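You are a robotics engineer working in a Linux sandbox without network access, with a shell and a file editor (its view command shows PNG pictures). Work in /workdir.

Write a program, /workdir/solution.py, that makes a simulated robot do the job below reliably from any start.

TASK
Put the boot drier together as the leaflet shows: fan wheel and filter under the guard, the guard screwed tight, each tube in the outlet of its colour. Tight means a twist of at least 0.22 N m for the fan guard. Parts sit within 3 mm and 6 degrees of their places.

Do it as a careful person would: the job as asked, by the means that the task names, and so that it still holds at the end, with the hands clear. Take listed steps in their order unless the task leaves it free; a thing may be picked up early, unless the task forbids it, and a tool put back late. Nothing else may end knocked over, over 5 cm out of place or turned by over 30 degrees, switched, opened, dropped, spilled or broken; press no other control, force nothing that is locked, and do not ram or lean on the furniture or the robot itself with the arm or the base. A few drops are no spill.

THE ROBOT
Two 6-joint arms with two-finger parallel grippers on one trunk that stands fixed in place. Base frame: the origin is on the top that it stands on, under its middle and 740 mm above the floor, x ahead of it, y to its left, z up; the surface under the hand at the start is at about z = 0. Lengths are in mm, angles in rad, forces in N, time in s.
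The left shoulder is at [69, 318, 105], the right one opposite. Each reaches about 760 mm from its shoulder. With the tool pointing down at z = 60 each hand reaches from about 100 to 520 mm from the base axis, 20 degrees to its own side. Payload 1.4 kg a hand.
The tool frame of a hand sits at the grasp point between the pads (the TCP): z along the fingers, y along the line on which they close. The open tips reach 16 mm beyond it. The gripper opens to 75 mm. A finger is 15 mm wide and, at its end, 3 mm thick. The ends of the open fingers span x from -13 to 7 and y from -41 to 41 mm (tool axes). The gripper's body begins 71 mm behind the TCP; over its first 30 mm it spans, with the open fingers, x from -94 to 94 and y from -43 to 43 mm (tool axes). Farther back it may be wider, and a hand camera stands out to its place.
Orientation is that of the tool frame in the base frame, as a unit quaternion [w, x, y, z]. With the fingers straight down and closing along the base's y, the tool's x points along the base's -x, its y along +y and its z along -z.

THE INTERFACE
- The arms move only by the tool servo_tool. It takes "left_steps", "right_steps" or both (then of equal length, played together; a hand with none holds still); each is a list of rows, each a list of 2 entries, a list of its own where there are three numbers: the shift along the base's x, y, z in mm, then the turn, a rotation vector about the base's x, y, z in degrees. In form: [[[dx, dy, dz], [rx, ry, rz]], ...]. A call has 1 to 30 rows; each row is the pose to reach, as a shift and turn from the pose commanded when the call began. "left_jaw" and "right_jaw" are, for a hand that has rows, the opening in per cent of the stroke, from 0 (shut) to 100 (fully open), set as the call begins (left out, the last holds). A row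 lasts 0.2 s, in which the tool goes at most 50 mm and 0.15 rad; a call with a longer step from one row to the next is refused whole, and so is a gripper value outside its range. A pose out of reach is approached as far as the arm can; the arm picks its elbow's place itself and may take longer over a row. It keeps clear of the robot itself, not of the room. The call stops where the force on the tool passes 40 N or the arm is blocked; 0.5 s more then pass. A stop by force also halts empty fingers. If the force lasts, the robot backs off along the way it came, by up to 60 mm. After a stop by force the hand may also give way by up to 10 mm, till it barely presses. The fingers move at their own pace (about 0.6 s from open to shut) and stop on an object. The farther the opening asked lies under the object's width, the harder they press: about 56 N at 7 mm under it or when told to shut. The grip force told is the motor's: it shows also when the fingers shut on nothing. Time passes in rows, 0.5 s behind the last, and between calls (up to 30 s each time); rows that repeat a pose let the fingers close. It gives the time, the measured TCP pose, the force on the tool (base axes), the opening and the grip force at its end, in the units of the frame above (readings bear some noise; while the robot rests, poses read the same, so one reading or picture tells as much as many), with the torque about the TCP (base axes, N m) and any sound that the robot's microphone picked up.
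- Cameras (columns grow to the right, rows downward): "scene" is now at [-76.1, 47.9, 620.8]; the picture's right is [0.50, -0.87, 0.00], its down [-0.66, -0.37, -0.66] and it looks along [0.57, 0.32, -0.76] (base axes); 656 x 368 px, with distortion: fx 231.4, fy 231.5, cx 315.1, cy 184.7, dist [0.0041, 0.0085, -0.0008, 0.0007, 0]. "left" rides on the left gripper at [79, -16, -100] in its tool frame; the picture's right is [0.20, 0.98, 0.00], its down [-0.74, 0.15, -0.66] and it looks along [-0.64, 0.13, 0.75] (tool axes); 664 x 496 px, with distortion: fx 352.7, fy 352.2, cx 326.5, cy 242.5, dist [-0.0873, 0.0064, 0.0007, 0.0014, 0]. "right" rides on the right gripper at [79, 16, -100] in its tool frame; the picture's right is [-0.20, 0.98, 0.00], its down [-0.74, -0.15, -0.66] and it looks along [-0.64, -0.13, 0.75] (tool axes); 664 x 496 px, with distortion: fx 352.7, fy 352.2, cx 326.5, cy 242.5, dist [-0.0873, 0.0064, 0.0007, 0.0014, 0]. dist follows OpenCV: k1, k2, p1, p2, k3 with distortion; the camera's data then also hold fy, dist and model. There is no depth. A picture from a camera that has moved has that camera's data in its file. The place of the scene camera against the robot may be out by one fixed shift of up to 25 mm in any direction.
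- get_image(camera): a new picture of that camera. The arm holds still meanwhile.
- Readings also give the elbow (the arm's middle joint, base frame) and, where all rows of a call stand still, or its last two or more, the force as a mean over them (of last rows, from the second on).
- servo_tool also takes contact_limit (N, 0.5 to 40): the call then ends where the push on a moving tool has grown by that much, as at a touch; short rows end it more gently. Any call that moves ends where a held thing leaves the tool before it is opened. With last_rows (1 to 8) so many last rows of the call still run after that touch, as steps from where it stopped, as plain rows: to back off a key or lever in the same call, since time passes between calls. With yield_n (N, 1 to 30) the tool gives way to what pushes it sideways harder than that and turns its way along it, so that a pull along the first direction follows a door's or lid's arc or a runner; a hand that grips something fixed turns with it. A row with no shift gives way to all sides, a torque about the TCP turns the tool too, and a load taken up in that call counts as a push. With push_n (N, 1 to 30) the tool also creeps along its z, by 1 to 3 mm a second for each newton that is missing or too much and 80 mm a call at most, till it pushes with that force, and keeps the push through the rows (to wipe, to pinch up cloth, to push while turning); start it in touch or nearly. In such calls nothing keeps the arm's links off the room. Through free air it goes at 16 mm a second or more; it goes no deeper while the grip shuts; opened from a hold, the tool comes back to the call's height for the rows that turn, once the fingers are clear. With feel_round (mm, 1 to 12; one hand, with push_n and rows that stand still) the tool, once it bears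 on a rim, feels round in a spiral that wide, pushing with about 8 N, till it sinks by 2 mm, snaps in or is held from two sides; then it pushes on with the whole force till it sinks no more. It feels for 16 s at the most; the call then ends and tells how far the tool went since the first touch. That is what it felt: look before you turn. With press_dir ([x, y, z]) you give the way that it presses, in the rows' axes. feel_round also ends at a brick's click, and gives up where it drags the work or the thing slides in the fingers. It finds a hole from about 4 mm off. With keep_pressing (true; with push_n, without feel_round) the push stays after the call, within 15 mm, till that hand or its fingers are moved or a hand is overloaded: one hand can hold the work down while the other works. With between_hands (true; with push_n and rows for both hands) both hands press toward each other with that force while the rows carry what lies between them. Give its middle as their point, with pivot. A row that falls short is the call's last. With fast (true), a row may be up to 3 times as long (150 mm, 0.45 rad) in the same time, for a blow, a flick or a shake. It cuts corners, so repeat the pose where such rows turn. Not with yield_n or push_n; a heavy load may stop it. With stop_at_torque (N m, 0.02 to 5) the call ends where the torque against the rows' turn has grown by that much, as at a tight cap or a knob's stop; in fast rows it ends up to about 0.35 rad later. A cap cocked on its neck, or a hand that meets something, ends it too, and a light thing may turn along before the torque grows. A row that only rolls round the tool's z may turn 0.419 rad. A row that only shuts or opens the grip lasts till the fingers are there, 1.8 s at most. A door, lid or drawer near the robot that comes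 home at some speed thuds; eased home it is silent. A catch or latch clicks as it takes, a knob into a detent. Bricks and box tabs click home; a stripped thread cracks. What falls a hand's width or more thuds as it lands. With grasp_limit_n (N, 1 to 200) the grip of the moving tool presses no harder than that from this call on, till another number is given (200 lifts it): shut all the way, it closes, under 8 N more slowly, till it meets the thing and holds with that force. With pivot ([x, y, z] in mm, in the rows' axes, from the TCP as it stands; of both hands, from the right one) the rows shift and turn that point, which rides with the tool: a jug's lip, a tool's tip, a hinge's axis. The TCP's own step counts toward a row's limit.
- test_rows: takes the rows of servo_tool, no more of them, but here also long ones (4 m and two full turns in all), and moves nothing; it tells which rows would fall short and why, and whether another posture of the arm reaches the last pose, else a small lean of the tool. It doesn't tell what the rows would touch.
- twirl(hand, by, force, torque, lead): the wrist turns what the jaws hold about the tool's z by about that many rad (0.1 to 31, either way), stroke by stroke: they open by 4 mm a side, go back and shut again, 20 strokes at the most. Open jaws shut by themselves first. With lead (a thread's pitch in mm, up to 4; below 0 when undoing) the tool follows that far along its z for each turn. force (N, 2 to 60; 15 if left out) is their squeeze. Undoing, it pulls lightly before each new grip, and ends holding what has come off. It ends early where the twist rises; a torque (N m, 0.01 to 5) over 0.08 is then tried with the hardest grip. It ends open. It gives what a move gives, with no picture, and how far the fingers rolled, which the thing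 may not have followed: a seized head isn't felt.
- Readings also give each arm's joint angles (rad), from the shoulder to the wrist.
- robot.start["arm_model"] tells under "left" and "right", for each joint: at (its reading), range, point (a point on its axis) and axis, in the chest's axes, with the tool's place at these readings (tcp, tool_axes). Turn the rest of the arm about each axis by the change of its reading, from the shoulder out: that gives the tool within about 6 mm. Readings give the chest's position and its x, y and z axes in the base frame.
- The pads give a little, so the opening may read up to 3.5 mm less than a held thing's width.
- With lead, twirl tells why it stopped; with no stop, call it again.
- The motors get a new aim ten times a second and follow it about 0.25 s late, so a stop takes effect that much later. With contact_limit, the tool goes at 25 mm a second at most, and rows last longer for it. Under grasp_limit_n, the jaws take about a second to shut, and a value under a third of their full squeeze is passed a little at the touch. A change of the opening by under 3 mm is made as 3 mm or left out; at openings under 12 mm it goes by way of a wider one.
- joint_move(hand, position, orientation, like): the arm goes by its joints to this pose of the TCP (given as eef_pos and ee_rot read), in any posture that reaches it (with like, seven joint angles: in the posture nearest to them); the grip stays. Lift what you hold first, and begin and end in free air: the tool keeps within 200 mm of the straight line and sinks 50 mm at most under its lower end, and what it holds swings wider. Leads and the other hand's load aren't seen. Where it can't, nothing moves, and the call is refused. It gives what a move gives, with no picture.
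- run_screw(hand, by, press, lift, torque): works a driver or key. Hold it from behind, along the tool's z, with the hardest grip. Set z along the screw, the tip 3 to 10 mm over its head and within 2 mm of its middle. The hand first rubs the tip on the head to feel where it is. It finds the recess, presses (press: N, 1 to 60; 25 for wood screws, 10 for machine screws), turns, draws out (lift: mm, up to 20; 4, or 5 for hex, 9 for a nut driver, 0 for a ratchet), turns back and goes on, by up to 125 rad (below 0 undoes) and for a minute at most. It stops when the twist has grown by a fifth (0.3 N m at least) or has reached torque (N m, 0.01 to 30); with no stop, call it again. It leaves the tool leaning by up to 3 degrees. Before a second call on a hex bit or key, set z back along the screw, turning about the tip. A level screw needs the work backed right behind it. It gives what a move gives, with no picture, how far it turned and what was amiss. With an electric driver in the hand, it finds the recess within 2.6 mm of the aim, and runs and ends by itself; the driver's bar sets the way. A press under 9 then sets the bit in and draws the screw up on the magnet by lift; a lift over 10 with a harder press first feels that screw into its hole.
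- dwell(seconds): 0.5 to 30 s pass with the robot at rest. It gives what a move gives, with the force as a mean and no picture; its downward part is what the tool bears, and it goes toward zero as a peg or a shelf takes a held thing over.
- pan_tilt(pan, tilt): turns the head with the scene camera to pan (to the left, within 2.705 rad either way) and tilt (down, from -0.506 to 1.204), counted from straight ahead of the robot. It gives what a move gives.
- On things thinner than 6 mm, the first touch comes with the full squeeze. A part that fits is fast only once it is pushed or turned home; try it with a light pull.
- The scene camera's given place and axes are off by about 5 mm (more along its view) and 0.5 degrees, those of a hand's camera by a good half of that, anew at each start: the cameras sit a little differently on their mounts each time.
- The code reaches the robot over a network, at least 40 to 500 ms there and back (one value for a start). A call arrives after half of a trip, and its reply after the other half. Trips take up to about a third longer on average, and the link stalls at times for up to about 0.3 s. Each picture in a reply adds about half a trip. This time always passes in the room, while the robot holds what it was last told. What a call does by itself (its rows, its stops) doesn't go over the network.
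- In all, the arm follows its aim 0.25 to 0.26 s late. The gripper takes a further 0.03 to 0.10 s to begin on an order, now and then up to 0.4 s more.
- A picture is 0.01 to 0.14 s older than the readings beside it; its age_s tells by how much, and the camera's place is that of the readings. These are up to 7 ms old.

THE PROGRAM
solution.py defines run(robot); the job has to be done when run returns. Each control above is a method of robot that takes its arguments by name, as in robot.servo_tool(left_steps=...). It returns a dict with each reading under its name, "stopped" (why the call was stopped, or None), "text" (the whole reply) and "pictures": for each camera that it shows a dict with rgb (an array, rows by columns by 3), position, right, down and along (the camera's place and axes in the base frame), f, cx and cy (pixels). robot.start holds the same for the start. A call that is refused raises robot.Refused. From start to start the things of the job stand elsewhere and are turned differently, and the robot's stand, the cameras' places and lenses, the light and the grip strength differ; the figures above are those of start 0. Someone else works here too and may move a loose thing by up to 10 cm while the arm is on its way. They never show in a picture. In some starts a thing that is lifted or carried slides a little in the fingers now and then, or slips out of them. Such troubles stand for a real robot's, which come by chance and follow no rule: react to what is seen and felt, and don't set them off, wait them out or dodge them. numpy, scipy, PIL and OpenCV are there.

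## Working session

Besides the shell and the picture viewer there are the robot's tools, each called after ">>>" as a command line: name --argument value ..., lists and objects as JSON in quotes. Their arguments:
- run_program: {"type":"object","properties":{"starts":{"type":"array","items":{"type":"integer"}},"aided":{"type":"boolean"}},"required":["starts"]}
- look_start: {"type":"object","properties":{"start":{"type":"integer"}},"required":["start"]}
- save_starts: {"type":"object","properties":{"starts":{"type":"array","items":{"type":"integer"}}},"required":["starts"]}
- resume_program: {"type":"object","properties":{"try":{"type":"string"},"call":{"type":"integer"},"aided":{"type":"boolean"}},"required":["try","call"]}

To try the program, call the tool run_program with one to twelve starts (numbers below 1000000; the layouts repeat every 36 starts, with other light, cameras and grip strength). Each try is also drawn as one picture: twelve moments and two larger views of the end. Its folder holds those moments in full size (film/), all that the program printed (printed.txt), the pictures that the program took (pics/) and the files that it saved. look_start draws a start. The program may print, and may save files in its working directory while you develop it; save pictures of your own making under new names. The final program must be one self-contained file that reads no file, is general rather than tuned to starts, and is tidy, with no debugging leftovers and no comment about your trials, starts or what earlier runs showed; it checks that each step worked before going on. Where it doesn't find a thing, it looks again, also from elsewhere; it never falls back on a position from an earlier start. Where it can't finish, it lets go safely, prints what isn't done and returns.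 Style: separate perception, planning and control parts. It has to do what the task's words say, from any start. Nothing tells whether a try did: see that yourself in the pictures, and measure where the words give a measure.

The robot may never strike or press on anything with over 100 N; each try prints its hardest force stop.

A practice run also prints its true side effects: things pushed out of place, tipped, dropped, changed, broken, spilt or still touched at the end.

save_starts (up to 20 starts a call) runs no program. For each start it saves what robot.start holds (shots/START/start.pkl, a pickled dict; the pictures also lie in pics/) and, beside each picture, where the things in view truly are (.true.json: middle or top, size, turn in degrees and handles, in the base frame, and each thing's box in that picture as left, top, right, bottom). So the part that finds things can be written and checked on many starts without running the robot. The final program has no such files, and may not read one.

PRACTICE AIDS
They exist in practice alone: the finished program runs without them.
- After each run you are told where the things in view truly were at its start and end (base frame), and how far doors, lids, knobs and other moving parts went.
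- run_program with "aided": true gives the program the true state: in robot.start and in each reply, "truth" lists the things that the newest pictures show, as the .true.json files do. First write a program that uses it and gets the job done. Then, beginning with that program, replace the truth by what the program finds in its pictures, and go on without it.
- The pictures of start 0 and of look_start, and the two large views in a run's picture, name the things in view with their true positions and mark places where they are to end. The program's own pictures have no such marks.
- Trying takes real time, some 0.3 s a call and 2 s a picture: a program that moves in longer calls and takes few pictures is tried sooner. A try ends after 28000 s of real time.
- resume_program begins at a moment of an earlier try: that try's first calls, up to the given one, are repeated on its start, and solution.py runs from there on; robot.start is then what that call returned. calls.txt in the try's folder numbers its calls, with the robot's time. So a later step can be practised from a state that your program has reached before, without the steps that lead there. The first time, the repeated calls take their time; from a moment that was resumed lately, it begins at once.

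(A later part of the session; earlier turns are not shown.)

```bash
cd /workdir; ls; wc -l src/*.py dev/*.py; cat build.py; cat dev/hook.py
```

```text
build.py
dev
lst.py
mont.py
pics
runs
shots
solution.py
src
start0
   150 src/10_geometry.py
   179 src/20_solids.py
   108 src/25_things.py
    94 src/27_body.py
   170 src/30_view.py
   114 src/33_search.py
   243 src/35_track.py
   169 src/40_world.py
   191 src/50_plan.py
    95 src/60_control.py
   163 src/70_job.py
    19 dev/b0.py
   125 dev/ba.py
    18 dev/cam.py
    22 dev/col.py
    24 dev/col2.py
    10 dev/crop.py
    31 dev/e2.py
    25 dev/e3.py
    23 dev/em.py
    46 dev/fing.py
    21 dev/g.py
    12 dev/gam.py
    57 dev/hook.py
    38 dev/kin.py
    16 dev/lib.py
    31 dev/mot.py
    19 dev/ov.py
    24 dev/plan_t.py
    28 dev/prof.py
    23 dev/reach.py
    52 dev/replay.py
    33 dev/shp.py
    31 dev/sv.py
     9 dev/t.py
    16 dev/x1.py
    13 dev/x1a.py
  2442 total
import glob,sys
src=''.join(open(f).read() for f in sorted(glob.glob('/workdir/src/[1-8]*.py')))
if 'final' in sys.argv: src=''.join(l for l in src.splitlines(True) if '# DEV' not in l)
else:
    for f in sys.argv[1:]: src+='\n'+open(f).read()
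    src+=open('/workdir/dev/hook.py').read()
compile(src,'solution.py','exec');open('/workdir/solution.py','w').write(src);print(len(src.splitlines()),'lines')


# ---------------------------------------------------------------- development hook
import pickle as _pickle, traceback as _tb, time as _time
np.set_printoptions(suppress=True, linewidth=200, precision=1)
_NOTES = []
def note(*a):
    _NOTES.append(" ".join(f"{x:.2f}" if isinstance(x, float) else str(x) for x in a))
def _short(t): return "".join(w[:2] for w in t.kind.name.split())
class _Rec:
    def __init__(s, robot): s._r = robot; s.start = robot.start; s.Refused = robot.Refused; s.log = [("start", {}, s._strip(robot.start))]
    def _strip(s, r):
        r = dict(r); r["pictures"] = {c: {k: v for k, v in p.items() if k != "rgb"} for c, p in (r.get("pictures") or {}).items()}; return r
    def __getattr__(s, name):
        def call(**kw):
            try: r = getattr(s._r, name)(**kw)
            except s.Refused as e:
                s.log.append((name, kw, {"refused": str(e)})); note(len(s.log) - 1, name, "REFUSED", e); raise
            s.log.append((name, kw, s._strip(r))); n = len(s.log) - 1
            if name == "get_image": note(n, "pic", kw["camera"]); return r
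            h = kw.get("hand") or ("left" if "left_steps" in kw else "right")
            rows = kw.get(h + "_steps")
            known = ("t:", "chest", "head pan", "left joints allow", "right joints allow") + tuple(a + b for a in ("left_", "right_") for b in ("eef", "ee_", "contact", "mean f", "torque", "width", "grip_f", "joint", "elbow"))
            extra = " / ".join(l for l in r["text"].split("\n") if l.strip() and not l.startswith(known))
            note(n, name[:5], f"{len(rows)}r {np.array(rows[-1][0])}" if rows else "", {k: (round(v, 2) if isinstance(v, float) else v) for k, v in kw.items() if k not in (h + "_steps", "hand", "press_dir")} or "",
                 "t", r.get("t"), "p", r.get(h + "_eef_pos"), "F", r.get(h + "_contact_force"), "Tz", (r.get(h + "_torque") or [0, 0, 0])[2], "w", r.get(h + "_width"), "g", r.get(h + "_grip_force"), extra[:400])
            return r
        return call
_observe, _measure, _survey = World.observe, World.measure_load, World.survey
_SHOTS = []
def _o(s, view, hand, *a, **k):
    seen = _observe(s, view, hand, *a, **k); f = view.fit
    note("    cam", f.steps[0, :3], f.steps[0, 3:] / DEG, " ".join(f"{_short(t)}:{f.quality.get(t, 0):.1f}" + (f"{f.steps[1 + i, :3]}" if length(f.steps[1 + i, :3]) > 1.5 else "") for i, t in enumerate(f.things)))
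    if _KEEP:
        held = s.load.thing.pieces(s.arms[hand].tool(s.postures[hand]) @ s.load.in_tool) if s.load else []
        _SHOTS.append((len(_REC.log) - 1, view, [p for t in s.things for p in t.pieces()] + held))
    return seen
def _m(s, view, hand, *a, **k):
    before = s.load.in_tool; ok = _measure(s, view, hand, *a, **k); d = difference(s.load.in_tool, before)
    note("    held", ok, list(np.round(list(view.held_fit.quality.values()), 1).tolist()), d[:3], d[3:] / DEG); return ok
def _s(s, view):
    _survey(s, view); note("    unfound", [k.name for k in s.unfound()])
World.observe, World.measure_load, World.survey = _o, _m, _s
_init = Mishap.__init__
def _mi(s, *a): _init(s, *a); note("!! MISHAP", *a)
Mishap.__init__ = _mi
_run, _KEEP, _REC = run, False, None
def run(robot):
    global _REC
    _REC = _Rec(robot); t0 = _time.process_time()
    try: _run(_REC)
    except Exception: note(_tb.format_exc()); print(_tb.format_exc()[-600:])
    finally:
        note("cpu", _time.process_time() - t0)
        print("calls", len(_REC.log), "mishaps", [n[10:70] for n in _NOTES if n.startswith("!!")][:12])
        if not _KEEP:
            _pickle.dump(_REC.log, open("log.pkl", "wb")); open("notes.txt", "w").write("\n".join(_NOTES) + "\n")
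```

```bash
cd /workdir; cat src/10_geometry.py src/20_solids.py src/25_things.py
```

```text
"""Assembles the boot drier: fan wheel, filter, guard, charcoal pots, tubes and nozzles.

Parts of this file: geometry, models, perception, planning, control, and the job itself.
Lengths are in mm and angles in rad; poses are 4 x 4 matrices.
"""
import functools
import itertools

import cv2
import numpy as np
from scipy.spatial import ConvexHull
from scipy.spatial.distance import cdist
from scipy.spatial.transform import Rotation

# ======================================================================================
# Geometry and arm kinematics
# ======================================================================================

DEG = np.pi / 180
UP = np.array([0.0, 0.0, 1.0])
HANDS = ("left", "right")
MIRROR = {"left": -1, "right": 1}
JOINT_LOW = np.array([-2.5, -1.53589, 0.03491, -1.53589, -1.53589, -2.05949])
JOINT_HIGH = np.array([2.5, 2.05949, 3.05433, 1.53589, 1.53589, 2.05949])
WRIST_TO_TCP = np.array([44.0, 0.0, 166.3])


def rot_x(a):
    c, s = np.cos(a), np.sin(a)
    return np.array([[1, 0, 0], [0, c, -s], [0, s, c]])


def rot_y(a):
    c, s = np.cos(a), np.sin(a)
    return np.array([[c, 0, s], [0, 1, 0], [-s, 0, c]])


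def rot_z(a):
    c, s = np.cos(a), np.sin(a)
    return np.array([[c, -s, 0], [s, c, 0], [0, 0, 1]])


def rot_of(vector):
    return cv2.Rodrigues(np.array(vector, float))[0]


def rotvec(rot):
    return Rotation.from_matrix(rot).as_rotvec()


def pose(rot=None, at=(0, 0, 0)):
    out = np.eye(4)
    out[:3, 3] = at
    if rot is not None:
        out[:3, :3] = rot
    return out


def inverse(frame):
    return pose(frame[:3, :3].T, -frame[:3, :3].T @ frame[:3, 3])


def apply(frame, points):
    return np.asarray(points, float) @ frame[:3, :3].T + frame[:3, 3]


def local(frame, points):
    return (np.asarray(points, float) - frame[:3, 3]) @ frame[:3, :3]


def shifted(frame, by):
    return pose(frame[:3, :3], frame[:3, 3] + by)


def nudged(frame, step):
    """The frame after a small shift and a turn about its own origin."""
    return pose(rot_of(step[3:]) @ frame[:3, :3], frame[:3, 3] + step[:3])


def difference(frame, origin):
    """The step that nudges origin into frame."""
    return np.r_[frame[:3, 3] - origin[:3, 3], rotvec(frame[:3, :3] @ origin[:3, :3].T)]


def unit(v):
    return v / np.maximum(np.linalg.norm(v, axis=-1, keepdims=True), 1e-9)


def length(v):
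    return float(np.linalg.norm(v))


def turn_between(a, b):
    """The least rotation that takes direction a to direction b."""
    axis = np.cross(a, b)
    return rot_of(unit(axis) * np.arctan2(length(axis), a @ b))


def lean(frame):
    """The angle between a frame's z axis and the vertical."""
    return float(np.arccos(np.clip(frame[2, 2], -1, 1)))


def tool_rotation(heading, tilt):
    """Fingers closing level, pointing down and tipped by tilt toward the heading."""
    return rot_z(heading) @ rot_y(np.pi - tilt)


def arm_foot(hand):
    return np.array([60.0, -300.0 * MIRROR[hand], 105.0])


def bearing(hand, point):
    way = point[:2] - arm_foot(hand)[:2]
    return float(np.arctan2(way[1], way[0]))


def link_frames(hand, q):
    """The frames of the six links and of the tool."""
    frames = [pose(rot_z(q[0]), arm_foot(hand))]
    for rot, at in ((rot_y(q[1]), (20, 0, 0)), (rot_y(q[2]), (0, 0, 264)),
                    (rot_y(q[3]), (-60, 0, 245)), (rot_x(q[4]), (0, 0, 74)),
                    (rot_z(q[5]), (0, 0, 0)), (None, WRIST_TO_TCP)):
        frames.append(frames[-1] @ pose(rot, at))
    return frames


def forward(hand, q):
    return link_frames(hand, q)[-1]


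def solve_joints(hand, tool):
    """The joint angles for a tool pose regardless of their limits, or None if it is too far."""
    wrist = apply(tool, -WRIST_TO_TCP) - arm_foot(hand)
    swing = np.arctan2(wrist[1], wrist[0])
    m = rot_z(-swing) @ tool[:3, :3]
    pitch = (np.arctan2(m[0, 2], m[2, 2]) + 1.2) % (2 * np.pi) - 1.2
    out = np.hypot(wrist[0], wrist[1]) - 20 - 74 * np.sin(pitch)
    up = wrist[2] - 74 * np.cos(pitch)
    upper, fore = 264.0, np.hypot(60, 245)
    cosine = (out * out + up * up - upper * upper - fore * fore) / (2 * upper * fore)
    if abs(cosine) > 1:
        return None
    bend = np.arccos(cosine)
    shoulder = np.arctan2(out, up) - np.arctan2(fore * np.sin(bend), upper + fore * cosine)
    elbow = bend + np.arctan2(60, 245)
    return np.array([swing, shoulder, elbow, pitch - shoulder - elbow,
                     np.arcsin(np.clip(-m[1, 2], -1, 1)), np.arctan2(m[1, 0], m[1, 1])])


# ======================================================================================
# Models: solids, the things of the job, and the robot's own body
# ======================================================================================


class Round:
    """A solid of revolution about z, given by its counter-clockwise section in (r, z).

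    marks are circles (r, z) at which the colour changes; plain lists the faces of the
    section that do not have the solid's colour.
    """

    CELL = 0.25

    def __init__(self, section, colour=None, marks=(), plain=()):
        self.section = np.array(section, float)
        self.colour, self.marks = colour, marks
        self.sides = np.roll(self.section, -1, 0) - self.section
        self.normals = unit(self.sides[:, ::-1] * [1, -1])
        self.radius, self.high = self.section.max(0)
        self.low = self.section[:, 1].min()
        self.middle = UP * (self.low + self.high) / 2
        self.extent = np.hypot(self.radius, (self.high - self.low) / 2)
        self.corners = np.vstack([compass(np.arange(10) * np.pi / 5) * r + UP * z
                                  for r, z in self.section if r > 0])
        self._table = self._distance_table()
        self.skin, self.skin_normals, faces = self._skin()
        self.painted = ~np.isin(faces, plain)

    def _distance_table(self):
        grid = np.stack(np.meshgrid(np.arange(0, self.radius + 1, self.CELL),
                                    np.arange(self.low - 1, self.high + 1, self.CELL),
                                    indexing="ij"), -1)
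        nearest = np.full(grid.shape[:2], np.inf)
        inside = np.zeros(grid.shape[:2], bool)
        for start, side in zip(self.section, self.sides):
            if start[0] == 0 and side[0] == 0:
                continue
            away = grid - start
            along = np.clip(away @ side / (side @ side), 0, 1)
            nearest = np.minimum(nearest, np.linalg.norm(away - along[..., None] * side, axis=-1))
            if side[1]:
                share = (away[..., 1] + 1e-4) / side[1]
                inside ^= (share >= 0) & (share < 1) & (away[..., 0] < share * side[0])
        return np.where(inside, -nearest, nearest)

    def _skin(self, spacing=4.5):
        points, normals, faces = [], [], []
        for face, (start, side, normal) in enumerate(zip(self.section, self.sides, self.normals)):
            for r, z in start + spread(length(side), spacing)[:, None] * side:
                if r > 0:
                    out = compass(2 * np.pi * spread(2 * np.pi * r, spacing))
                    points.append(out * r + UP * z)
                    normals.append(out * normal[0] + UP * normal[1])
                    faces += [face] * len(out)
        return np.vstack(points), np.vstack(normals), faces

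    def distance(self, points):
        """The signed distance of points from the surface."""
        r, z = np.hypot(points[..., 0], points[..., 1]), points[..., 2]
        near_r, near_z = np.minimum(r, self.radius), np.clip(z, self.low, self.high)
        inner = self._table[np.rint(near_r / self.CELL).astype(int),
                            np.rint((near_z - self.low + 1) / self.CELL).astype(int)]
        outer = np.hypot(r - near_r, z - near_z)
        return np.where(outer > 0, np.hypot(outer, np.maximum(inner, 0)), inner)

    def hides(self, points, eye):
        """Which points the solid hides from the eye."""
        way = unit(eye - points)
        along = ((self.middle - points) * way).sum(1)
        half = np.sqrt(np.maximum(self.extent ** 2 + along ** 2
                                  - ((self.middle - points) ** 2).sum(1), 0))
        start, end = np.maximum(along - half, 0), along + half
        hidden = end > start
        steps = np.linspace(start[hidden], end[hidden], int(self.extent * 1.5), axis=1)
        on_ray = points[hidden, None] + way[hidden, None] * steps[..., None]
        hidden[hidden] = (self.distance(on_ray) < -0.3).any(1)
        return hidden

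    def outline(self, eye, spacing):
        """Points and tangents of the contours and colour marks as seen from the eye."""
        points, tangents = [np.empty((0, 3))], [np.empty((0, 3))]
        before = np.roll(self.normals, 1, 0)
        circles = [(corner, (a, b)) for corner, a, b in zip(self.section, before, self.normals)
                   if corner[0] > 0 and a[0] * b[1] > a[1] * b[0]]
        for (r, z), faces in circles + [(mark, None) for mark in self.marks]:
            out = compass(2 * np.pi * spread(2 * np.pi * r, min(spacing, r / 2)))
            ring = out * r + UP * z
            keep = slice(None)
            if faces:
                a, b = (((out * n[0] + UP * n[1]) * (eye - ring)).sum(1) for n in faces)
                keep = a * b < 0
            points.append(ring[keep])
            tangents.append(out[keep][:, [1, 0, 2]] * [-1, 1, 0])
        eye_r, eye_angle = max(np.hypot(eye[0], eye[1]), 1e-6), np.arctan2(eye[1], eye[0])
        for start, side, normal in zip(self.section, self.sides, self.normals):
            if normal[0] > 0.05 and length(side) > spacing / 2:
                r, z = (start + spread(length(side), spacing)[:, None] * side).T
                cosine = (r - normal[1] * (eye[2] - z) / normal[0]) / eye_r
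                keep = abs(cosine) < 1
                for sign in (-1, 1):
                    out = compass(eye_angle + sign * np.arccos(cosine[keep]))
                    points.append(out * r[keep, None] + UP * z[keep, None])
                    tangents.append(unit(out * side[0] + UP * side[1]))
        return np.vstack(points), np.vstack(tangents)


class Convex:
    """The convex hull of some corners; with front, only the face toward it has the colour."""

    def __init__(self, corners, colour=None, spacing=12.0, front=None):
        self.corners, self.colour = np.array(corners, float), colour
        hull = ConvexHull(self.corners)
        self.planes = np.unique(hull.equations.round(5), axis=0)
        self.middle = (self.corners.min(0) + self.corners.max(0)) / 2
        self.extent = np.linalg.norm(self.corners - self.middle, axis=1).max()
        self.edges = []
        for face, neighbours in enumerate(hull.neighbors):
            for corner, other in enumerate(neighbours):
                a, b = hull.equations[[face, other], :3]
                if other > face and a @ b < 0.9999:
                    self.edges.append((*self.corners[np.delete(hull.simplices[face], corner)], a, b))
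        self.skin, self.skin_normals = self._skin(hull, spacing)
        self.painted = self.skin_normals @ front > 0.7 if front else np.ones(len(self.skin), bool)
        rims = [a + spread(length(b - a), spacing)[:, None] * (b - a) for a, b, _, _ in self.edges]
        self.cloud = np.vstack([self.skin, self.corners, *rims])

    def _skin(self, hull, spacing):
        points, normals = [], []
        for (a, b, c), plane in zip(self.corners[hull.simplices], hull.equations):
            u, v = np.meshgrid(spread(length(b - a), spacing), spread(length(c - a), spacing))
            keep = u + v <= 1
            points.append(a + u[keep, None] * (b - a) + v[keep, None] * (c - a))
            normals.append(np.tile(plane[:3], (keep.sum(), 1)))
        return np.vstack(points), np.vstack(normals)

    def distance(self, points):
        """The signed distance of points from the surface; too small near edges."""
        return (points @ self.planes[:, :3].T + self.planes[:, 3]).max(-1)

    def hides(self, points, eye):
        """Which points the solid hides from the eye."""
        height = points @ self.planes[:, :3].T + self.planes[:, 3] + 0.3
        rate = (eye - points) @ self.planes[:, :3].T + 1e-9
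        crossing = -height / rate
        return (np.where(rate < 0, crossing, 0).max(1).clip(0)
                < np.where(rate > 0, crossing, 1).min(1).clip(max=1))

    def outline(self, eye, spacing):
        """Points and tangents of the contour as seen from the eye."""
        points, tangents = [np.empty((0, 3))], [np.empty((0, 3))]
        for a, b, one, other in self.edges:
            if (one @ (eye - a)) * (other @ (eye - a)) < 0:
                shares = spread(length(b - a), spacing)
                points.append(a + shares[:, None] * (b - a))
                tangents.append(np.tile(unit(b - a), (len(shares), 1)))
        return np.vstack(points), np.vstack(tangents)


def spread(total, spacing):
    """Even shares between 0 and 1 that lie about spacing apart on a stretch of total."""
    count = max(1, int(round(total / spacing)))
    return (np.arange(count) + 0.5) / count


def compass(angles):
    return np.stack([np.cos(angles), np.sin(angles), np.zeros_like(angles)], -1)


def box_corners(xs, ys, zs, bevel=0.0):
    corners = np.array(list(itertools.product(xs, ys, zs)), float)
    inward = np.sign(corners.mean(0) - corners) * bevel
    return np.vstack([corners + inward * (1 - axis) for axis in np.eye(3)]) if bevel else corners


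def sleeve(inner, outer, low, high, colour=None):
    return Round([(inner, low), (outer, low), (outer, high), (inner, high)], colour)


class Kind:
    """A kind of thing: its solids, each with its offset, and how it can be held.

    grips lists, the best first: the height of the grip on the axis, the width there, and how
    far beyond the TCP the pads take it. tilts is the range of the fingers' angle to the axis.
    """

    def __init__(self, name, solids, grips=(), tilts=(0, 90), tracked=True):
        self.name, self.grips, self.tilts, self.tracked = name, grips, tilts, tracked
        pairs = [solid if isinstance(solid, tuple) else (solid, (0, 0)) for solid in solids]
        self.pieces = [(solid, np.array([*at, 0.0])) for solid, at in pairs]
        self.colour = self.pieces[0][0].colour
        self.skin = np.vstack([solid.skin + at for solid, at in self.pieces])
        self.height = self.skin[:, 2].max()
        self.radius = np.hypot(self.skin[:, 0], self.skin[:, 1]).max()
        self.extent = np.hypot(self.radius, self.height / 2)


class Thing:
    """A thing in the room with its estimated pose; the origin is the middle of its foot."""

    def __init__(self, kind, frame, carrier=None):
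        self.kind, self.frame, self.carrier = kind, frame, carrier

    @property
    def foot(self):
        return self.frame[:3, 3]

    @property
    def axis(self):
        return self.frame[:3, 2]

    @property
    def middle(self):
        return self.foot + self.axis * self.kind.height / 2

    def nudge(self, step):
        self.frame = nudged(self.frame, step)

    def pieces(self, frame=None):
        frame = self.frame if frame is None else frame
        return [(solid, frame @ pose(at=at)) for solid, at in self.kind.pieces]


def fan_blades():
    blade = box_corners((6, 21.5), (-5.1, 5.1), (-0.7, 0.7)) @ rot_x(42 * DEG).T + UP * 5.3
    return [Convex(blade @ rot_z(k * np.pi / 3).T, "orange", 4.0) for k in range(6)]


DECK = 45.0
WELL_AT, WELL_TOP, SHAFT_TOP = (0.0, 0.9), 70.0, 62.0
SOCKETS_AT, SOCKET_TOP = ((-108.2, -32.6), (108.2, -32.6)), 54.4
BOOT_OUTLETS_AT = ((-77.5, 27.0), (77.5, 27.0))
GLOVE_OUTLETS_AT, OUTLET_TOP = ((-140.8, 27.0), (140.8, 27.0)), 65.5

BASE = Kind("blower base", [
    Convex(box_corners((-169.6, 169.6), (-59.5, 59.5), (0, DECK), 2.3), "dark"),
    (sleeve(24.0, 26.4, DECK, WELL_TOP), WELL_AT),
    (Round([(0, DECK), (2.2, DECK), (2.2, SHAFT_TOP), (0, SHAFT_TOP)]), WELL_AT),
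    *[(sleeve(12.4, 15.4, DECK, SOCKET_TOP), at) for at in SOCKETS_AT],
    *[(sleeve(15.6, 19.05, DECK, OUTLET_TOP, "blue"), at) for at in BOOT_OUTLETS_AT],
    *[(sleeve(15.6, 19.05, DECK, OUTLET_TOP, "yellow"), at) for at in GLOVE_OUTLETS_AT]])
WHEEL = Kind("fan wheel", [
    Round([(3.2, 0), (7, 0), (7, 20), (3.2, 20)], "orange", [(3.2, 20)], [3]), *fan_blades()],
    [(16.5, 14, 11)], (10, 30))
FILTER = Kind("air filter", [
    Round([(0, 0), (22.6, 0), (22.6, 4), (26, 4), (26, 11.4), (25.4, 12), (19, 12), (0, 12)],
          "green", [(19.05, 12.2)], [0, 6])],
    [(9.5, 52, 11.5)], (0, 20))
GUARD = Kind("fan guard", [
    Round([(26.8, 0), (29.9, 0), (29.9, 15.5), (29.1, 18.5), (0, 18.5), (0, 16), (26.8, 16)], "dark")],
    [(11.5, 60, 7)], (0, 0))
POT = Kind("charcoal pot", [
    Round([(0, 0), (11, 0), (12, 1), (12, 29), (11, 30), (9, 30), (0, 30)], "red", [(9, 30)], [5])],
    [(22, 24, 6)], (0, 60))
BOOT_TUBE = Kind("boot tube", [sleeve(12.1, 14.9, 0, 100, "blue")],
                 [(65, 29.8, 4), (78, 29.8, 5), (90, 29.8, 8)])
GLOVE_TUBE = Kind("glove tube", [sleeve(12.1, 14.9, 0, 70, "yellow")],
                  [(50, 29.8, 4), (62, 29.8, 8)])
BOOT_NOZZLE = Kind("boot nozzle", [
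    Round([(0, 0), (11.6, 0), (11.6, 16), (16.1, 16), (16.1, 28), (24, 36.2), (24, 50), (17.2, 58.9),
           (7.6, 61.8), (0, 61.8)], "white", [(24.2, z) for z in (40, 42, 45, 47)], [0, 2, 3, 4, 5])],
    [(44, 48, 6)])
GLOVE_NOZZLE = Kind("glove nozzle", [
    Round([(0, 0), (11.6, 0), (11.6, 16), (16.1, 16), (15.8, 31), (7, 67.8), (3.9, 71), (0, 71)],
          "grey", [(16.2, z) for z in (20, 22, 25, 27)], [0, 2, 3])],
    [(27, 32, 8), (36, 32, 7), (46, 28, 7)])
TUBE_BOARD = Kind("tube board", [
    Convex(box_corners((-65, 65), (-70, 70), (0, 10)), "wood"),
    *[(Round([(0, 10), (11, 10), (11, 21), (0, 21)]), at)
      for at in itertools.product((-35, 35), (-40, 40))]], tracked=False)
NOZZLE_HOLDER = Kind("nozzle holder", [Convex(box_corners((-65, 65), (-70, 70), (0, 22)), "wood")],
                     tracked=False)
LEAFLET = Kind("leaflet", [
    Convex([(x, y, z) for x in (-210, 210) for y, z in ((-96, 0), (-92, 0), (44, 265), (48, 265))],
           "print", 30.0, front=(0, -1, 0)),
    Convex([(x, y, z) for x in (-150, 150) for y, z in ((-92, 0), (96, 0), (20, 210))], spacing=60.0)],
    tracked=False)


def rack_places(glove_kind, boot_kind, height):
    return [(kind, np.array([x, y, height]))
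            for kind, y in ((glove_kind, -40), (boot_kind, 40)) for x in (-35, 35)]


RACKED = {TUBE_BOARD: rack_places(GLOVE_TUBE, BOOT_TUBE, 10.0),
          NOZZLE_HOLDER: rack_places(GLOVE_NOZZLE, BOOT_NOZZLE, 6.0)}
```

```bash
cd /workdir; cat src/27_body.py src/30_view.py src/33_search.py
```

```text
FINGERTIP = [(6.2, 0, 14.8), (6.2, 2.7, 14.8), (-6.3, 0, 14.8), (-6.3, 3, 14.8),
             (6.2, 1.2, -18), (6.2, 8.8, -18), (-35, 1.3, -18), (-35, 13.2, -18)]
FINGER_ROOT = [*FINGERTIP[4:], (7, 6, -73), (7, 21, -73), (7, 19, -56), (-94, 6, -73),
               (-94, 38, -73), (-94, 38, -58), (-72, 3, -50), (-72, 29, -50)]
SIDES = (-1, 1)
FINGERTIPS = [Convex(np.array(FINGERTIP) * [1, side, 1], spacing=5.0) for side in SIDES]
FINGER_ROOTS = [Convex(np.array(FINGER_ROOT) * [1, side, 1]) for side in SIDES]
PALM = Convex(box_corners((-96, 7), (-52, 52), (-101, -71)), spacing=14.0)
WRIST = Convex([(-44, 0, z) + 30 * out for z in (-205, -101)
                for out in compass(np.arange(8) * np.pi / 4)], spacing=20.0)
STALK = Convex(box_corners((-15, 80), (-22, 22), (-130, -116)), spacing=20.0)
CAMERA_RADIUS, CAMERA_BEHIND_LENS = 21.0, 25.0
CAMERA_BODY = Convex(unit(box_corners(SIDES, SIDES, SIDES, 0.6)) * CAMERA_RADIUS
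                     - UP * CAMERA_BEHIND_LENS, spacing=20.0)
LINKS = [Convex(box_corners(*spans, 12), spacing=30.0) for spans in (
    ((-42, 55), (-45, 45), (-105, 35)), ((-36, 36), (-45, 45), (-30, 300)),
    ((-92, 32), (-45, 45), (-32, 277)), ((-34, 65), (-36, 36), (-30, 105)))]
MOUNTINGS = [Convex(box_corners(*spans), spacing=100.0) for spans in (
    ((-100, 5), (-50, 50), (-20, 70), 20), ((-120, -30), (-30, 30), (0, 450)),
    ((24, 96), (200, 400), (0, 10)), ((24, 96), (-400, -200), (0, 10)))]


def finger_pieces(solids, tool, width):
    return [(solid, tool @ pose(at=(0, side * width / 2, 0))) for solid, side in zip(solids, SIDES)]


def gripper_pieces(tool, width):
    return ([(PALM, tool)] + finger_pieces(FINGERTIPS, tool, width)
            + finger_pieces(FINGER_ROOTS, tool, width))


def hand_pieces(tool, width, mount):
    return gripper_pieces(tool, width) + [(WRIST, tool), (STALK, tool), (CAMERA_BODY, tool @ mount)]


def link_pieces(hand, q):
    return list(zip(LINKS, link_frames(hand, q)))


class ArmModel:
    """Where a hand truly is at given joint readings.

    Its errors: joint offsets, sag under gravity, the seats of the gripper and of the arm's
    foot, and what is left over near the posture of the last picture.
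    """

    MASSES = np.array([0, 1.47, 0.98, 0.47, 0.4, 0.75])
    MASS_CENTRES = np.array([(0, 0, 0, 1), (0, 0, 130, 1), (-54, 0, 120, 1), (0, 0, 55, 1),
                             (0, 0, 10, 1), (0, 0, 80, 1)], float)
    LEFTOVER = slice(24, 30)
    SPREAD = np.concatenate([np.full(6, 1.5 * DEG), np.array([0, 0.15, 0.15, 0.7, 0.7, 0]) * DEG,
                             np.repeat([1.5, 0.4 * DEG], 3), np.repeat([3.0, 1.5 * DEG], 3),
                             np.repeat([0.9, 0.25 * DEG], 3)])

    def __init__(self, hand, told_mount):
        self.hand, self.told_mount, self.mount = hand, told_mount, told_mount
        self.errors = np.zeros(len(self.SPREAD))
        self.last_posture = np.zeros(6)

    def nudge(self, step):
        self.errors += step

    def _gravity_torques(self, q):
        frames = np.array(link_frames(self.hand, q)[:6])
        moments = np.einsum("kij,kj->ki", frames, self.MASS_CENTRES)[:, :2] * self.MASSES[:, None]
        beyond = np.triu(np.ones((6, 6)))
        lever = beyond @ moments - (beyond @ self.MASSES)[:, None] * frames[:, :2, 3]
        axes = frames[range(6), :2, [2, 1, 1, 1, 0, 2]]
        return 9.81e-3 * (lever[:, 0] * axes[:, 1] - lever[:, 1] * axes[:, 0])

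    def tool(self, q, errors=None):
        offsets, sag, seat, foot, leftover = (self.errors if errors is None else errors).reshape(5, 6)
        tool = forward(self.hand, q + offsets + sag * self._gravity_torques(q))
        tool = shifted(tool @ pose(rot_of(seat[3:]), seat[:3]), -arm_foot(self.hand))
        return nudged(pose(rot_of(foot[3:]), arm_foot(self.hand) + foot[:3]) @ tool, leftover)

    def camera(self, q):
        return self.tool(q) @ self.mount

    def camera_slopes(self, q):
        """How the camera's pose changes with each error."""
        camera = self.camera(q)
        return np.column_stack([difference(self.tool(q, self.errors + step) @ self.mount, camera)
                                for step in 1e-4 * np.eye(len(self.errors))]) / 1e-4

    def joints(self, tool, rounds=3):
        """The joint readings at which the hand truly has this pose, or None if it is too far."""
        q = solve_joints(self.hand, shifted(tool, -15 * unit(tool[:3, 3] - arm_foot(self.hand))))
        for _ in range(rounds):
            if q is not None:
                q = solve_joints(self.hand, forward(self.hand, q) @ inverse(self.tool(q)) @ tool)
        return q


# ======================================================================================
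# Perception: pictures
# ======================================================================================


# Colours are told by log(red / green), log(blue / green) and log(green), each less the table's.
HUES = {"red": (6, 24, 0.3), "orange": (-36, 20, 0.45), "yellow": (-80, 17, 0.42),
        "green": (-162, 35, 0.2), "blue": (132, 26, 0.42)}
SHADES = {"dark": ((-0.06, 0.12), 0.24, -9.0, -0.5), "grey": ((-0.09, 0.21), 0.15, -0.7, 0.15),
          "white": ((-0.07, 0.15), 0.14, 0.16, 9.0), "wood": ((0.17, -0.25), 0.17, -1.2, 0.1),
          "print": ((-0.07, 0.21), 0.165, -2.0, 9.0)}


def ramp(value, soft):
    return np.clip(0.5 + value / soft, 0, 1)


class View:
    """One picture with its lens; frame is the camera's estimated pose."""

    def __init__(self, picture):
        self.rgb = picture["rgb"]
        self.focal = np.array([picture["f"], picture.get("fy", picture["f"])])
        self.centre = np.array([picture["cx"], picture["cy"]])
        self.distortion = np.array(picture.get("dist", np.zeros(5)), float)
        u, _, v = np.linalg.svd(np.column_stack([picture[k] for k in ("right", "down", "along")]))
        self.told = self.frame = pose(u @ v, picture["position"])
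        self.size = np.array(self.rgb.shape[1::-1])
        self.covered = np.zeros(self.rgb.shape[:2], np.uint8)
        self.smooth = cv2.GaussianBlur(self.rgb.astype(np.float32), (0, 0), 0.7)
        self.linear = cv2.GaussianBlur(128 * (self.rgb / np.float32(128)) ** 2.2, (0, 0), 0.7)
        self.table_colour = np.array([140.0, 125.0, 97.0])
        self._likeness = {}

    def project(self, points, frame=None):
        p = local(self.frame if frame is None else frame, points)
        depth = np.maximum(p[..., 2], 1.0)
        x, y = p[..., 0] / depth, p[..., 1] / depth
        rr = np.minimum(x * x + y * y, 3.0)
        k1, k2, p1, p2, k3 = self.distortion
        gain = 1 + rr * (k1 + rr * (k2 + rr * k3)) + 2 * np.clip(p1 * y + p2 * x, -0.1, 0.1)
        return np.stack([x * gain + p2 * rr, y * gain + p1 * rr], -1) * self.focal + self.centre

    def on_level(self, pixels, height, frame=None):
        """Where the rays through the pixels meet a level plane."""
        frame = self.frame if frame is None else frame
        lens = np.array([[self.focal[0], 0, self.centre[0]], [0, self.focal[1], self.centre[1]],
                         [0, 0, 1]])
        flat = cv2.undistortPoints(np.array(pixels, float).reshape(-1, 1, 2), lens, self.distortion)
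        rays = np.c_[flat[:, 0], np.ones(len(flat))] @ frame[:3, :3].T
        return frame[:3, 3] + rays * (height - frame[2, 3]) / rays[:, 2:].clip(max=-1e-3)

    def cover(self, corners, margin):
        """Marks the hull of some points as taken, so that nothing is sought there."""
        pixels = self.project(corners).clip(-5000, 5000).astype(np.int32)
        hull = cv2.convexHull(pixels)
        cv2.fillConvexPoly(self.covered, hull, 1)
        cv2.polylines(self.covered, [hull], True, 1, 2 * margin + 1)

    def cover_things(self, things):
        for thing in things:
            for solid, frame in thing.pieces():
                self.cover(apply(frame, solid.corners), 1)

    def shows(self, pixels):
        inside = ((pixels > 3) & (pixels < self.size - 4)).all(-1)
        at = np.where(inside[..., None], pixels + 0.5, 0).astype(int)
        return inside & (self.covered[at[..., 1], at[..., 0]] == 0)

    def balance(self, table_pixels):
        """Takes the table's colour from those of the pixels that can be table."""
        pixels = table_pixels[self.shows(table_pixels)]
        if len(pixels) < 30:
            return
        colours = sample(self.smooth, pixels[None])[0] + 1
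        red, blue = np.log(colours[:, [0, 2]] / colours[:, 1:2]).T
        beige = (abs(red - 0.12) < 0.14) & (abs(blue + 0.26) < 0.15) & (colours[:, 1] > 70)
        if beige.sum() >= 30:
            self.table_colour = np.median(colours[beige], 0)
            self._likeness = {}

    def likeness(self, colour):
        """For each pixel, from 0 to 1, how well it has the named colour."""
        if colour not in self._likeness:
            logs = np.log((self.smooth + 8) / (self.table_colour + 8).astype(np.float32))
            red, blue, light = logs[..., 0] - logs[..., 1], logs[..., 2] - logs[..., 1], logs[..., 1]
            if colour in HUES:
                hue, width, least = HUES[colour]
                off = abs((np.degrees(np.arctan2(blue, red)) - hue + 180) % 360 - 180)
                like = ramp(width - off, 12) * ramp(np.hypot(red, blue) - least, 0.2)
            else:
                tint, width, low, high = SHADES[colour]
                like = (ramp(width - np.hypot(red - tint[0], blue - tint[1]), 0.08)
                        * ramp(np.minimum(light - low, high - light), 0.2))
            if colour == "print":
                inked = (cv2.morphologyEx(light, cv2.MORPH_BLACKHAT, np.ones((7, 7))) > 0.15) * like
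                like = like * ramp(cv2.blur(inked, (41, 41)) - 0.03, 0.03)
            self._likeness[colour] = like.astype(np.float32)
        return self._likeness[colour]

    def gradients(self):
        """The products xx, xy and yy of the relative colour gradients."""
        level = 8 * (cv2.blur(self.smooth.mean(2), (7, 7)) + 40)[..., None]
        gx, gy = (cv2.Sobel(self.smooth, cv2.CV_32F, *order) / level for order in ((1, 0), (0, 1)))
        return np.dstack([(gx * gx).sum(2), (gx * gy).sum(2), (gy * gy).sum(2)])

    def edginess(self, pixels, normals):
        """From 0 to 1, how clearly an edge with that normal runs through each pixel."""
        xx, xy, yy = np.moveaxis(sample(self.gradients, pixels), -1, 0)
        across = xx * normals[..., 0] ** 2 + 2 * xy * normals.prod(-1) + yy * normals[..., 1] ** 2
        clear = np.sqrt(np.maximum(across - 5 * (xx + yy - across), 0))
        return clear / (clear + 0.06)

    def edges_near(self, pixels, normals, reach):
        """The offset along each normal of the likeliest edge, and its contrast."""
        steps = np.arange(-reach - 1, reach + 1.01, 0.5)
        line = pixels[:, None] + normals[:, None] * steps[:, None]
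        across = normals[:, None, ::-1] * [-1.2, 1.2]
        colours = sum(sample(self.linear, line + k * across) for k in (-1, 0, 1)) / 3
        slope = np.linalg.norm(colours[:, 2:] - colours[:, :-2], axis=2)
        before, here, after, steps = slope[:, :-2], slope[:, 1:-1], slope[:, 2:], steps[2:-2]
        contrast = (here >= np.maximum(before, after)) * here / (2.9 * colours[:, 2:-2].mean(2) + 20)
        merit = np.sqrt(contrast) * np.exp(-0.5 * (steps / reach) ** 2)
        best = np.arange(len(pixels)), merit.argmax(1)
        bend = np.minimum(before[best] - 2 * here[best] + after[best], -1e-9)
        offset = steps[best[1]] + 0.25 * (before[best] - after[best]) / bend
        return offset * (merit[best] > 0), contrast[best]


def sample(image, pixels):
    """The image at a two-dimensional array of pixels."""
    return cv2.remap(image, pixels.astype(np.float32), None, cv2.INTER_LINEAR,
                     borderMode=cv2.BORDER_REPLICATE)


def unhidden(points, eye, pieces):
    """Which points no solid hides from the eye."""
    free = np.ones(len(points), bool)
    way = unit(points - eye)
    for solid, frame in pieces:
        middle = apply(frame, solid.middle) - eye
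        near = free & (middle @ middle - (way @ middle) ** 2 < solid.extent ** 2)
        if near.any():
            free[near] = ~solid.hides(local(frame, points[near]), local(frame, eye))
    return free


class Outline:
    """The visible contour of some solids in a view: points, pixels and picture normals."""

    def __init__(self, view, camera, pieces, blockers):
        eye = camera[:3, 3]
        points, tangents = [], []
        for solid, frame in pieces:
            own_eye = local(frame, eye)
            spacing = max(3 * length(own_eye - solid.middle) / view.focal[0], solid.extent / 30)
            p, t = solid.outline(own_eye, min(spacing, solid.extent / 6))
            points.append(apply(frame, p))
            tangents.append(t @ frame[:3, :3].T)
        points, tangents = np.vstack(points), np.vstack(tangents)
        pixels = view.project(points, camera)
        keep = view.shows(pixels)
        keep[keep] = unhidden(points[keep], eye, blockers)
        self.share = keep.mean()
        self.points, self.pixels = points[keep], pixels[keep]
        along = unit(view.project(self.points + 0.1 * tangents[keep], camera) - self.pixels)
        self.normals = along[:, ::-1] * [-1, 1]



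# ======================================================================================
# Perception: finding things anywhere in a picture
# ======================================================================================


class Patch:
    """A body of one colour: points just under its skin, and the corners of its hull."""

    BEARINGS = compass(np.arange(12) * np.pi / 6)[:, :2]

    def __init__(self, pieces):
        skin = np.vstack([np.c_[solid.skin + at, solid.skin_normals][solid.painted]
                          for solid, at in pieces])
        skin = np.random.default_rng(0).permutation(skin)[:120]
        corners = np.vstack([solid.corners + at for solid, at in pieces])
        self.colour = pieces[0][0].colour
        self.points, self.normals = skin[:, :3] - skin[:, 3:], skin[:, 3:]
        self.hull = corners[ConvexHull(corners).vertices]
        self.middle = (self.points.min(0) + self.points.max(0)) / 2

    def presence(self, view, frames, count=None):
        """How well the colour shows where the body would be; hidden parts count a little."""
        eyes = ((view.frame[:3, 3] - frames[:, None, :3, 3]) @ frames[:, :3, :3])[:, 0]
        facing = np.maximum(unit(eyes - self.middle) @ self.normals[:count].T, 0)
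        pixels = view.project(placed(frames, self.points[:count]))
        like = np.where(view.shows(pixels), sample(view.likeness(self.colour), pixels), 0.2)
        return (like * facing).sum(1) / (facing.sum(1) + 0.1)

    def overspill(self, view, frames):
        """How well the colour shows just outside the body."""
        pixels = view.project(placed(frames, self.hull))
        outermost = (pixels @ self.BEARINGS.T).argmax(1)
        corners = np.take_along_axis(pixels, outermost[..., None], 1) + 2 * self.BEARINGS
        corners += 0.04 * (corners - corners.mean(1, keepdims=True))
        sides = np.roll(corners, 1, 1) - corners
        ring = np.hstack([corners + share * sides for share in spread(4, 1)])
        weight = np.tile(np.linalg.norm(sides, axis=2), 4)
        like = view.shows(ring) * sample(view.likeness(self.colour), ring)
        return (like * weight).sum(1) / weight.sum(1)


class Pattern:
    """The patches of colour by which a kind of thing is recognised."""

    def __init__(self, kind):
        self.kind = kind
        if kind is BASE:
            self.patches = [Patch([piece]) for piece in kind.pieces if piece[0].colour]
        else:
            self.patches = [Patch([piece for piece in kind.pieces if piece[0].colour])]
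            self.patches += [Patch([(item.pieces[0][0], at)]) for item, at in RACKED.get(kind, ())]

    def merit(self, view, frames):
        return np.mean([patch.presence(view, frames) - patch.overspill(view, frames)
                        for patch in self.patches], axis=0)

    def search(self, view, rests, near, within, count=3):
        """The likeliest poses as (merit, frame); each is one of the rests, shifted level."""
        frames = self._seeds(view, np.array(rests))
        frames = frames[np.linalg.norm(frames[:, :2, 3] - near[:2], axis=1) < within]
        if not len(frames):
            return []
        frames = thinned(frames, 30000)
        rough = sum(patch.presence(view, frames, 24) for patch in self.patches)
        frames = frames[np.argsort(-rough)[:2500]]
        frames = frames[np.argsort(-self.merit(view, frames))]
        found = []
        while len(frames) and len(found) < count:
            found.append(self._climb(view, frames[0]))
            middles = placed(frames, self.patches[0].middle[None])[:, 0]
            frames = frames[np.linalg.norm(middles - middles[0], axis=1) > 25]
        return sorted(found, key=lambda find: -find[0])

    def _seeds(self, view, rests):
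        """Poses that put one of the patches on a blob of its colour."""
        cell, seeds = max(4.0, self.kind.radius / 12), [np.empty((0, 4, 4))]
        for patch in self.patches[1:] or self.patches:
            blobs = np.uint8((view.likeness(patch.colour) > 0.5) & (view.covered == 0))
            for contour in cv2.findContours(blobs, cv2.RETR_EXTERNAL, cv2.CHAIN_APPROX_SIMPLE)[0]:
                cv2.fillPoly(blobs, [cv2.convexHull(contour) if patch.colour in HUES else contour], 1)
            if blobs.any():
                middles = placed(rests, patch.middle[None])[:, 0]
                spots = view.on_level(thinned(np.argwhere(blobs)[:, ::-1], 20000), middles[0, 2])[:, :2]
                spots = np.unique(np.rint(spots[abs(spots).max(1) < 1200] / cell), axis=0) * cell
                frames = np.tile(rests, (len(spots), 1, 1, 1))
                frames[..., :2, 3] += spots[:, None] - middles[:, :2]
                seeds.append(frames.reshape(-1, 4, 4))
        return np.vstack(seeds)

    def _climb(self, view, frame):
        moves = np.array(list(itertools.product((0, -1, 1), repeat=3)))
        step = max(4.0, self.kind.radius / 12)
        while step > 0.9:
            middle = apply(frame, self.patches[0].middle)
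            frames = np.array([pose(rot_z(turn / self.kind.extent), middle + (x, y, 0))
                               @ shifted(frame, -middle) for x, y, turn in moves * step])
            merits = self.merit(view, frames)
            frame = frames[merits.argmax()]
            if merits.max() < merits[0] + 1e-3:
                step /= 2
        return float(merits.max()), frame


def turned(frame, degrees=range(0, 360, 10)):
    """The frame turned about the vertical by each of some angles."""
    return [pose(rot_z(angle * DEG)) @ frame for angle in degrees]


def placed(frames, points):
    """The same points in each of many frames."""
    return points @ frames[:, :3, :3].transpose(0, 2, 1) + frames[:, None, :3, 3]
```

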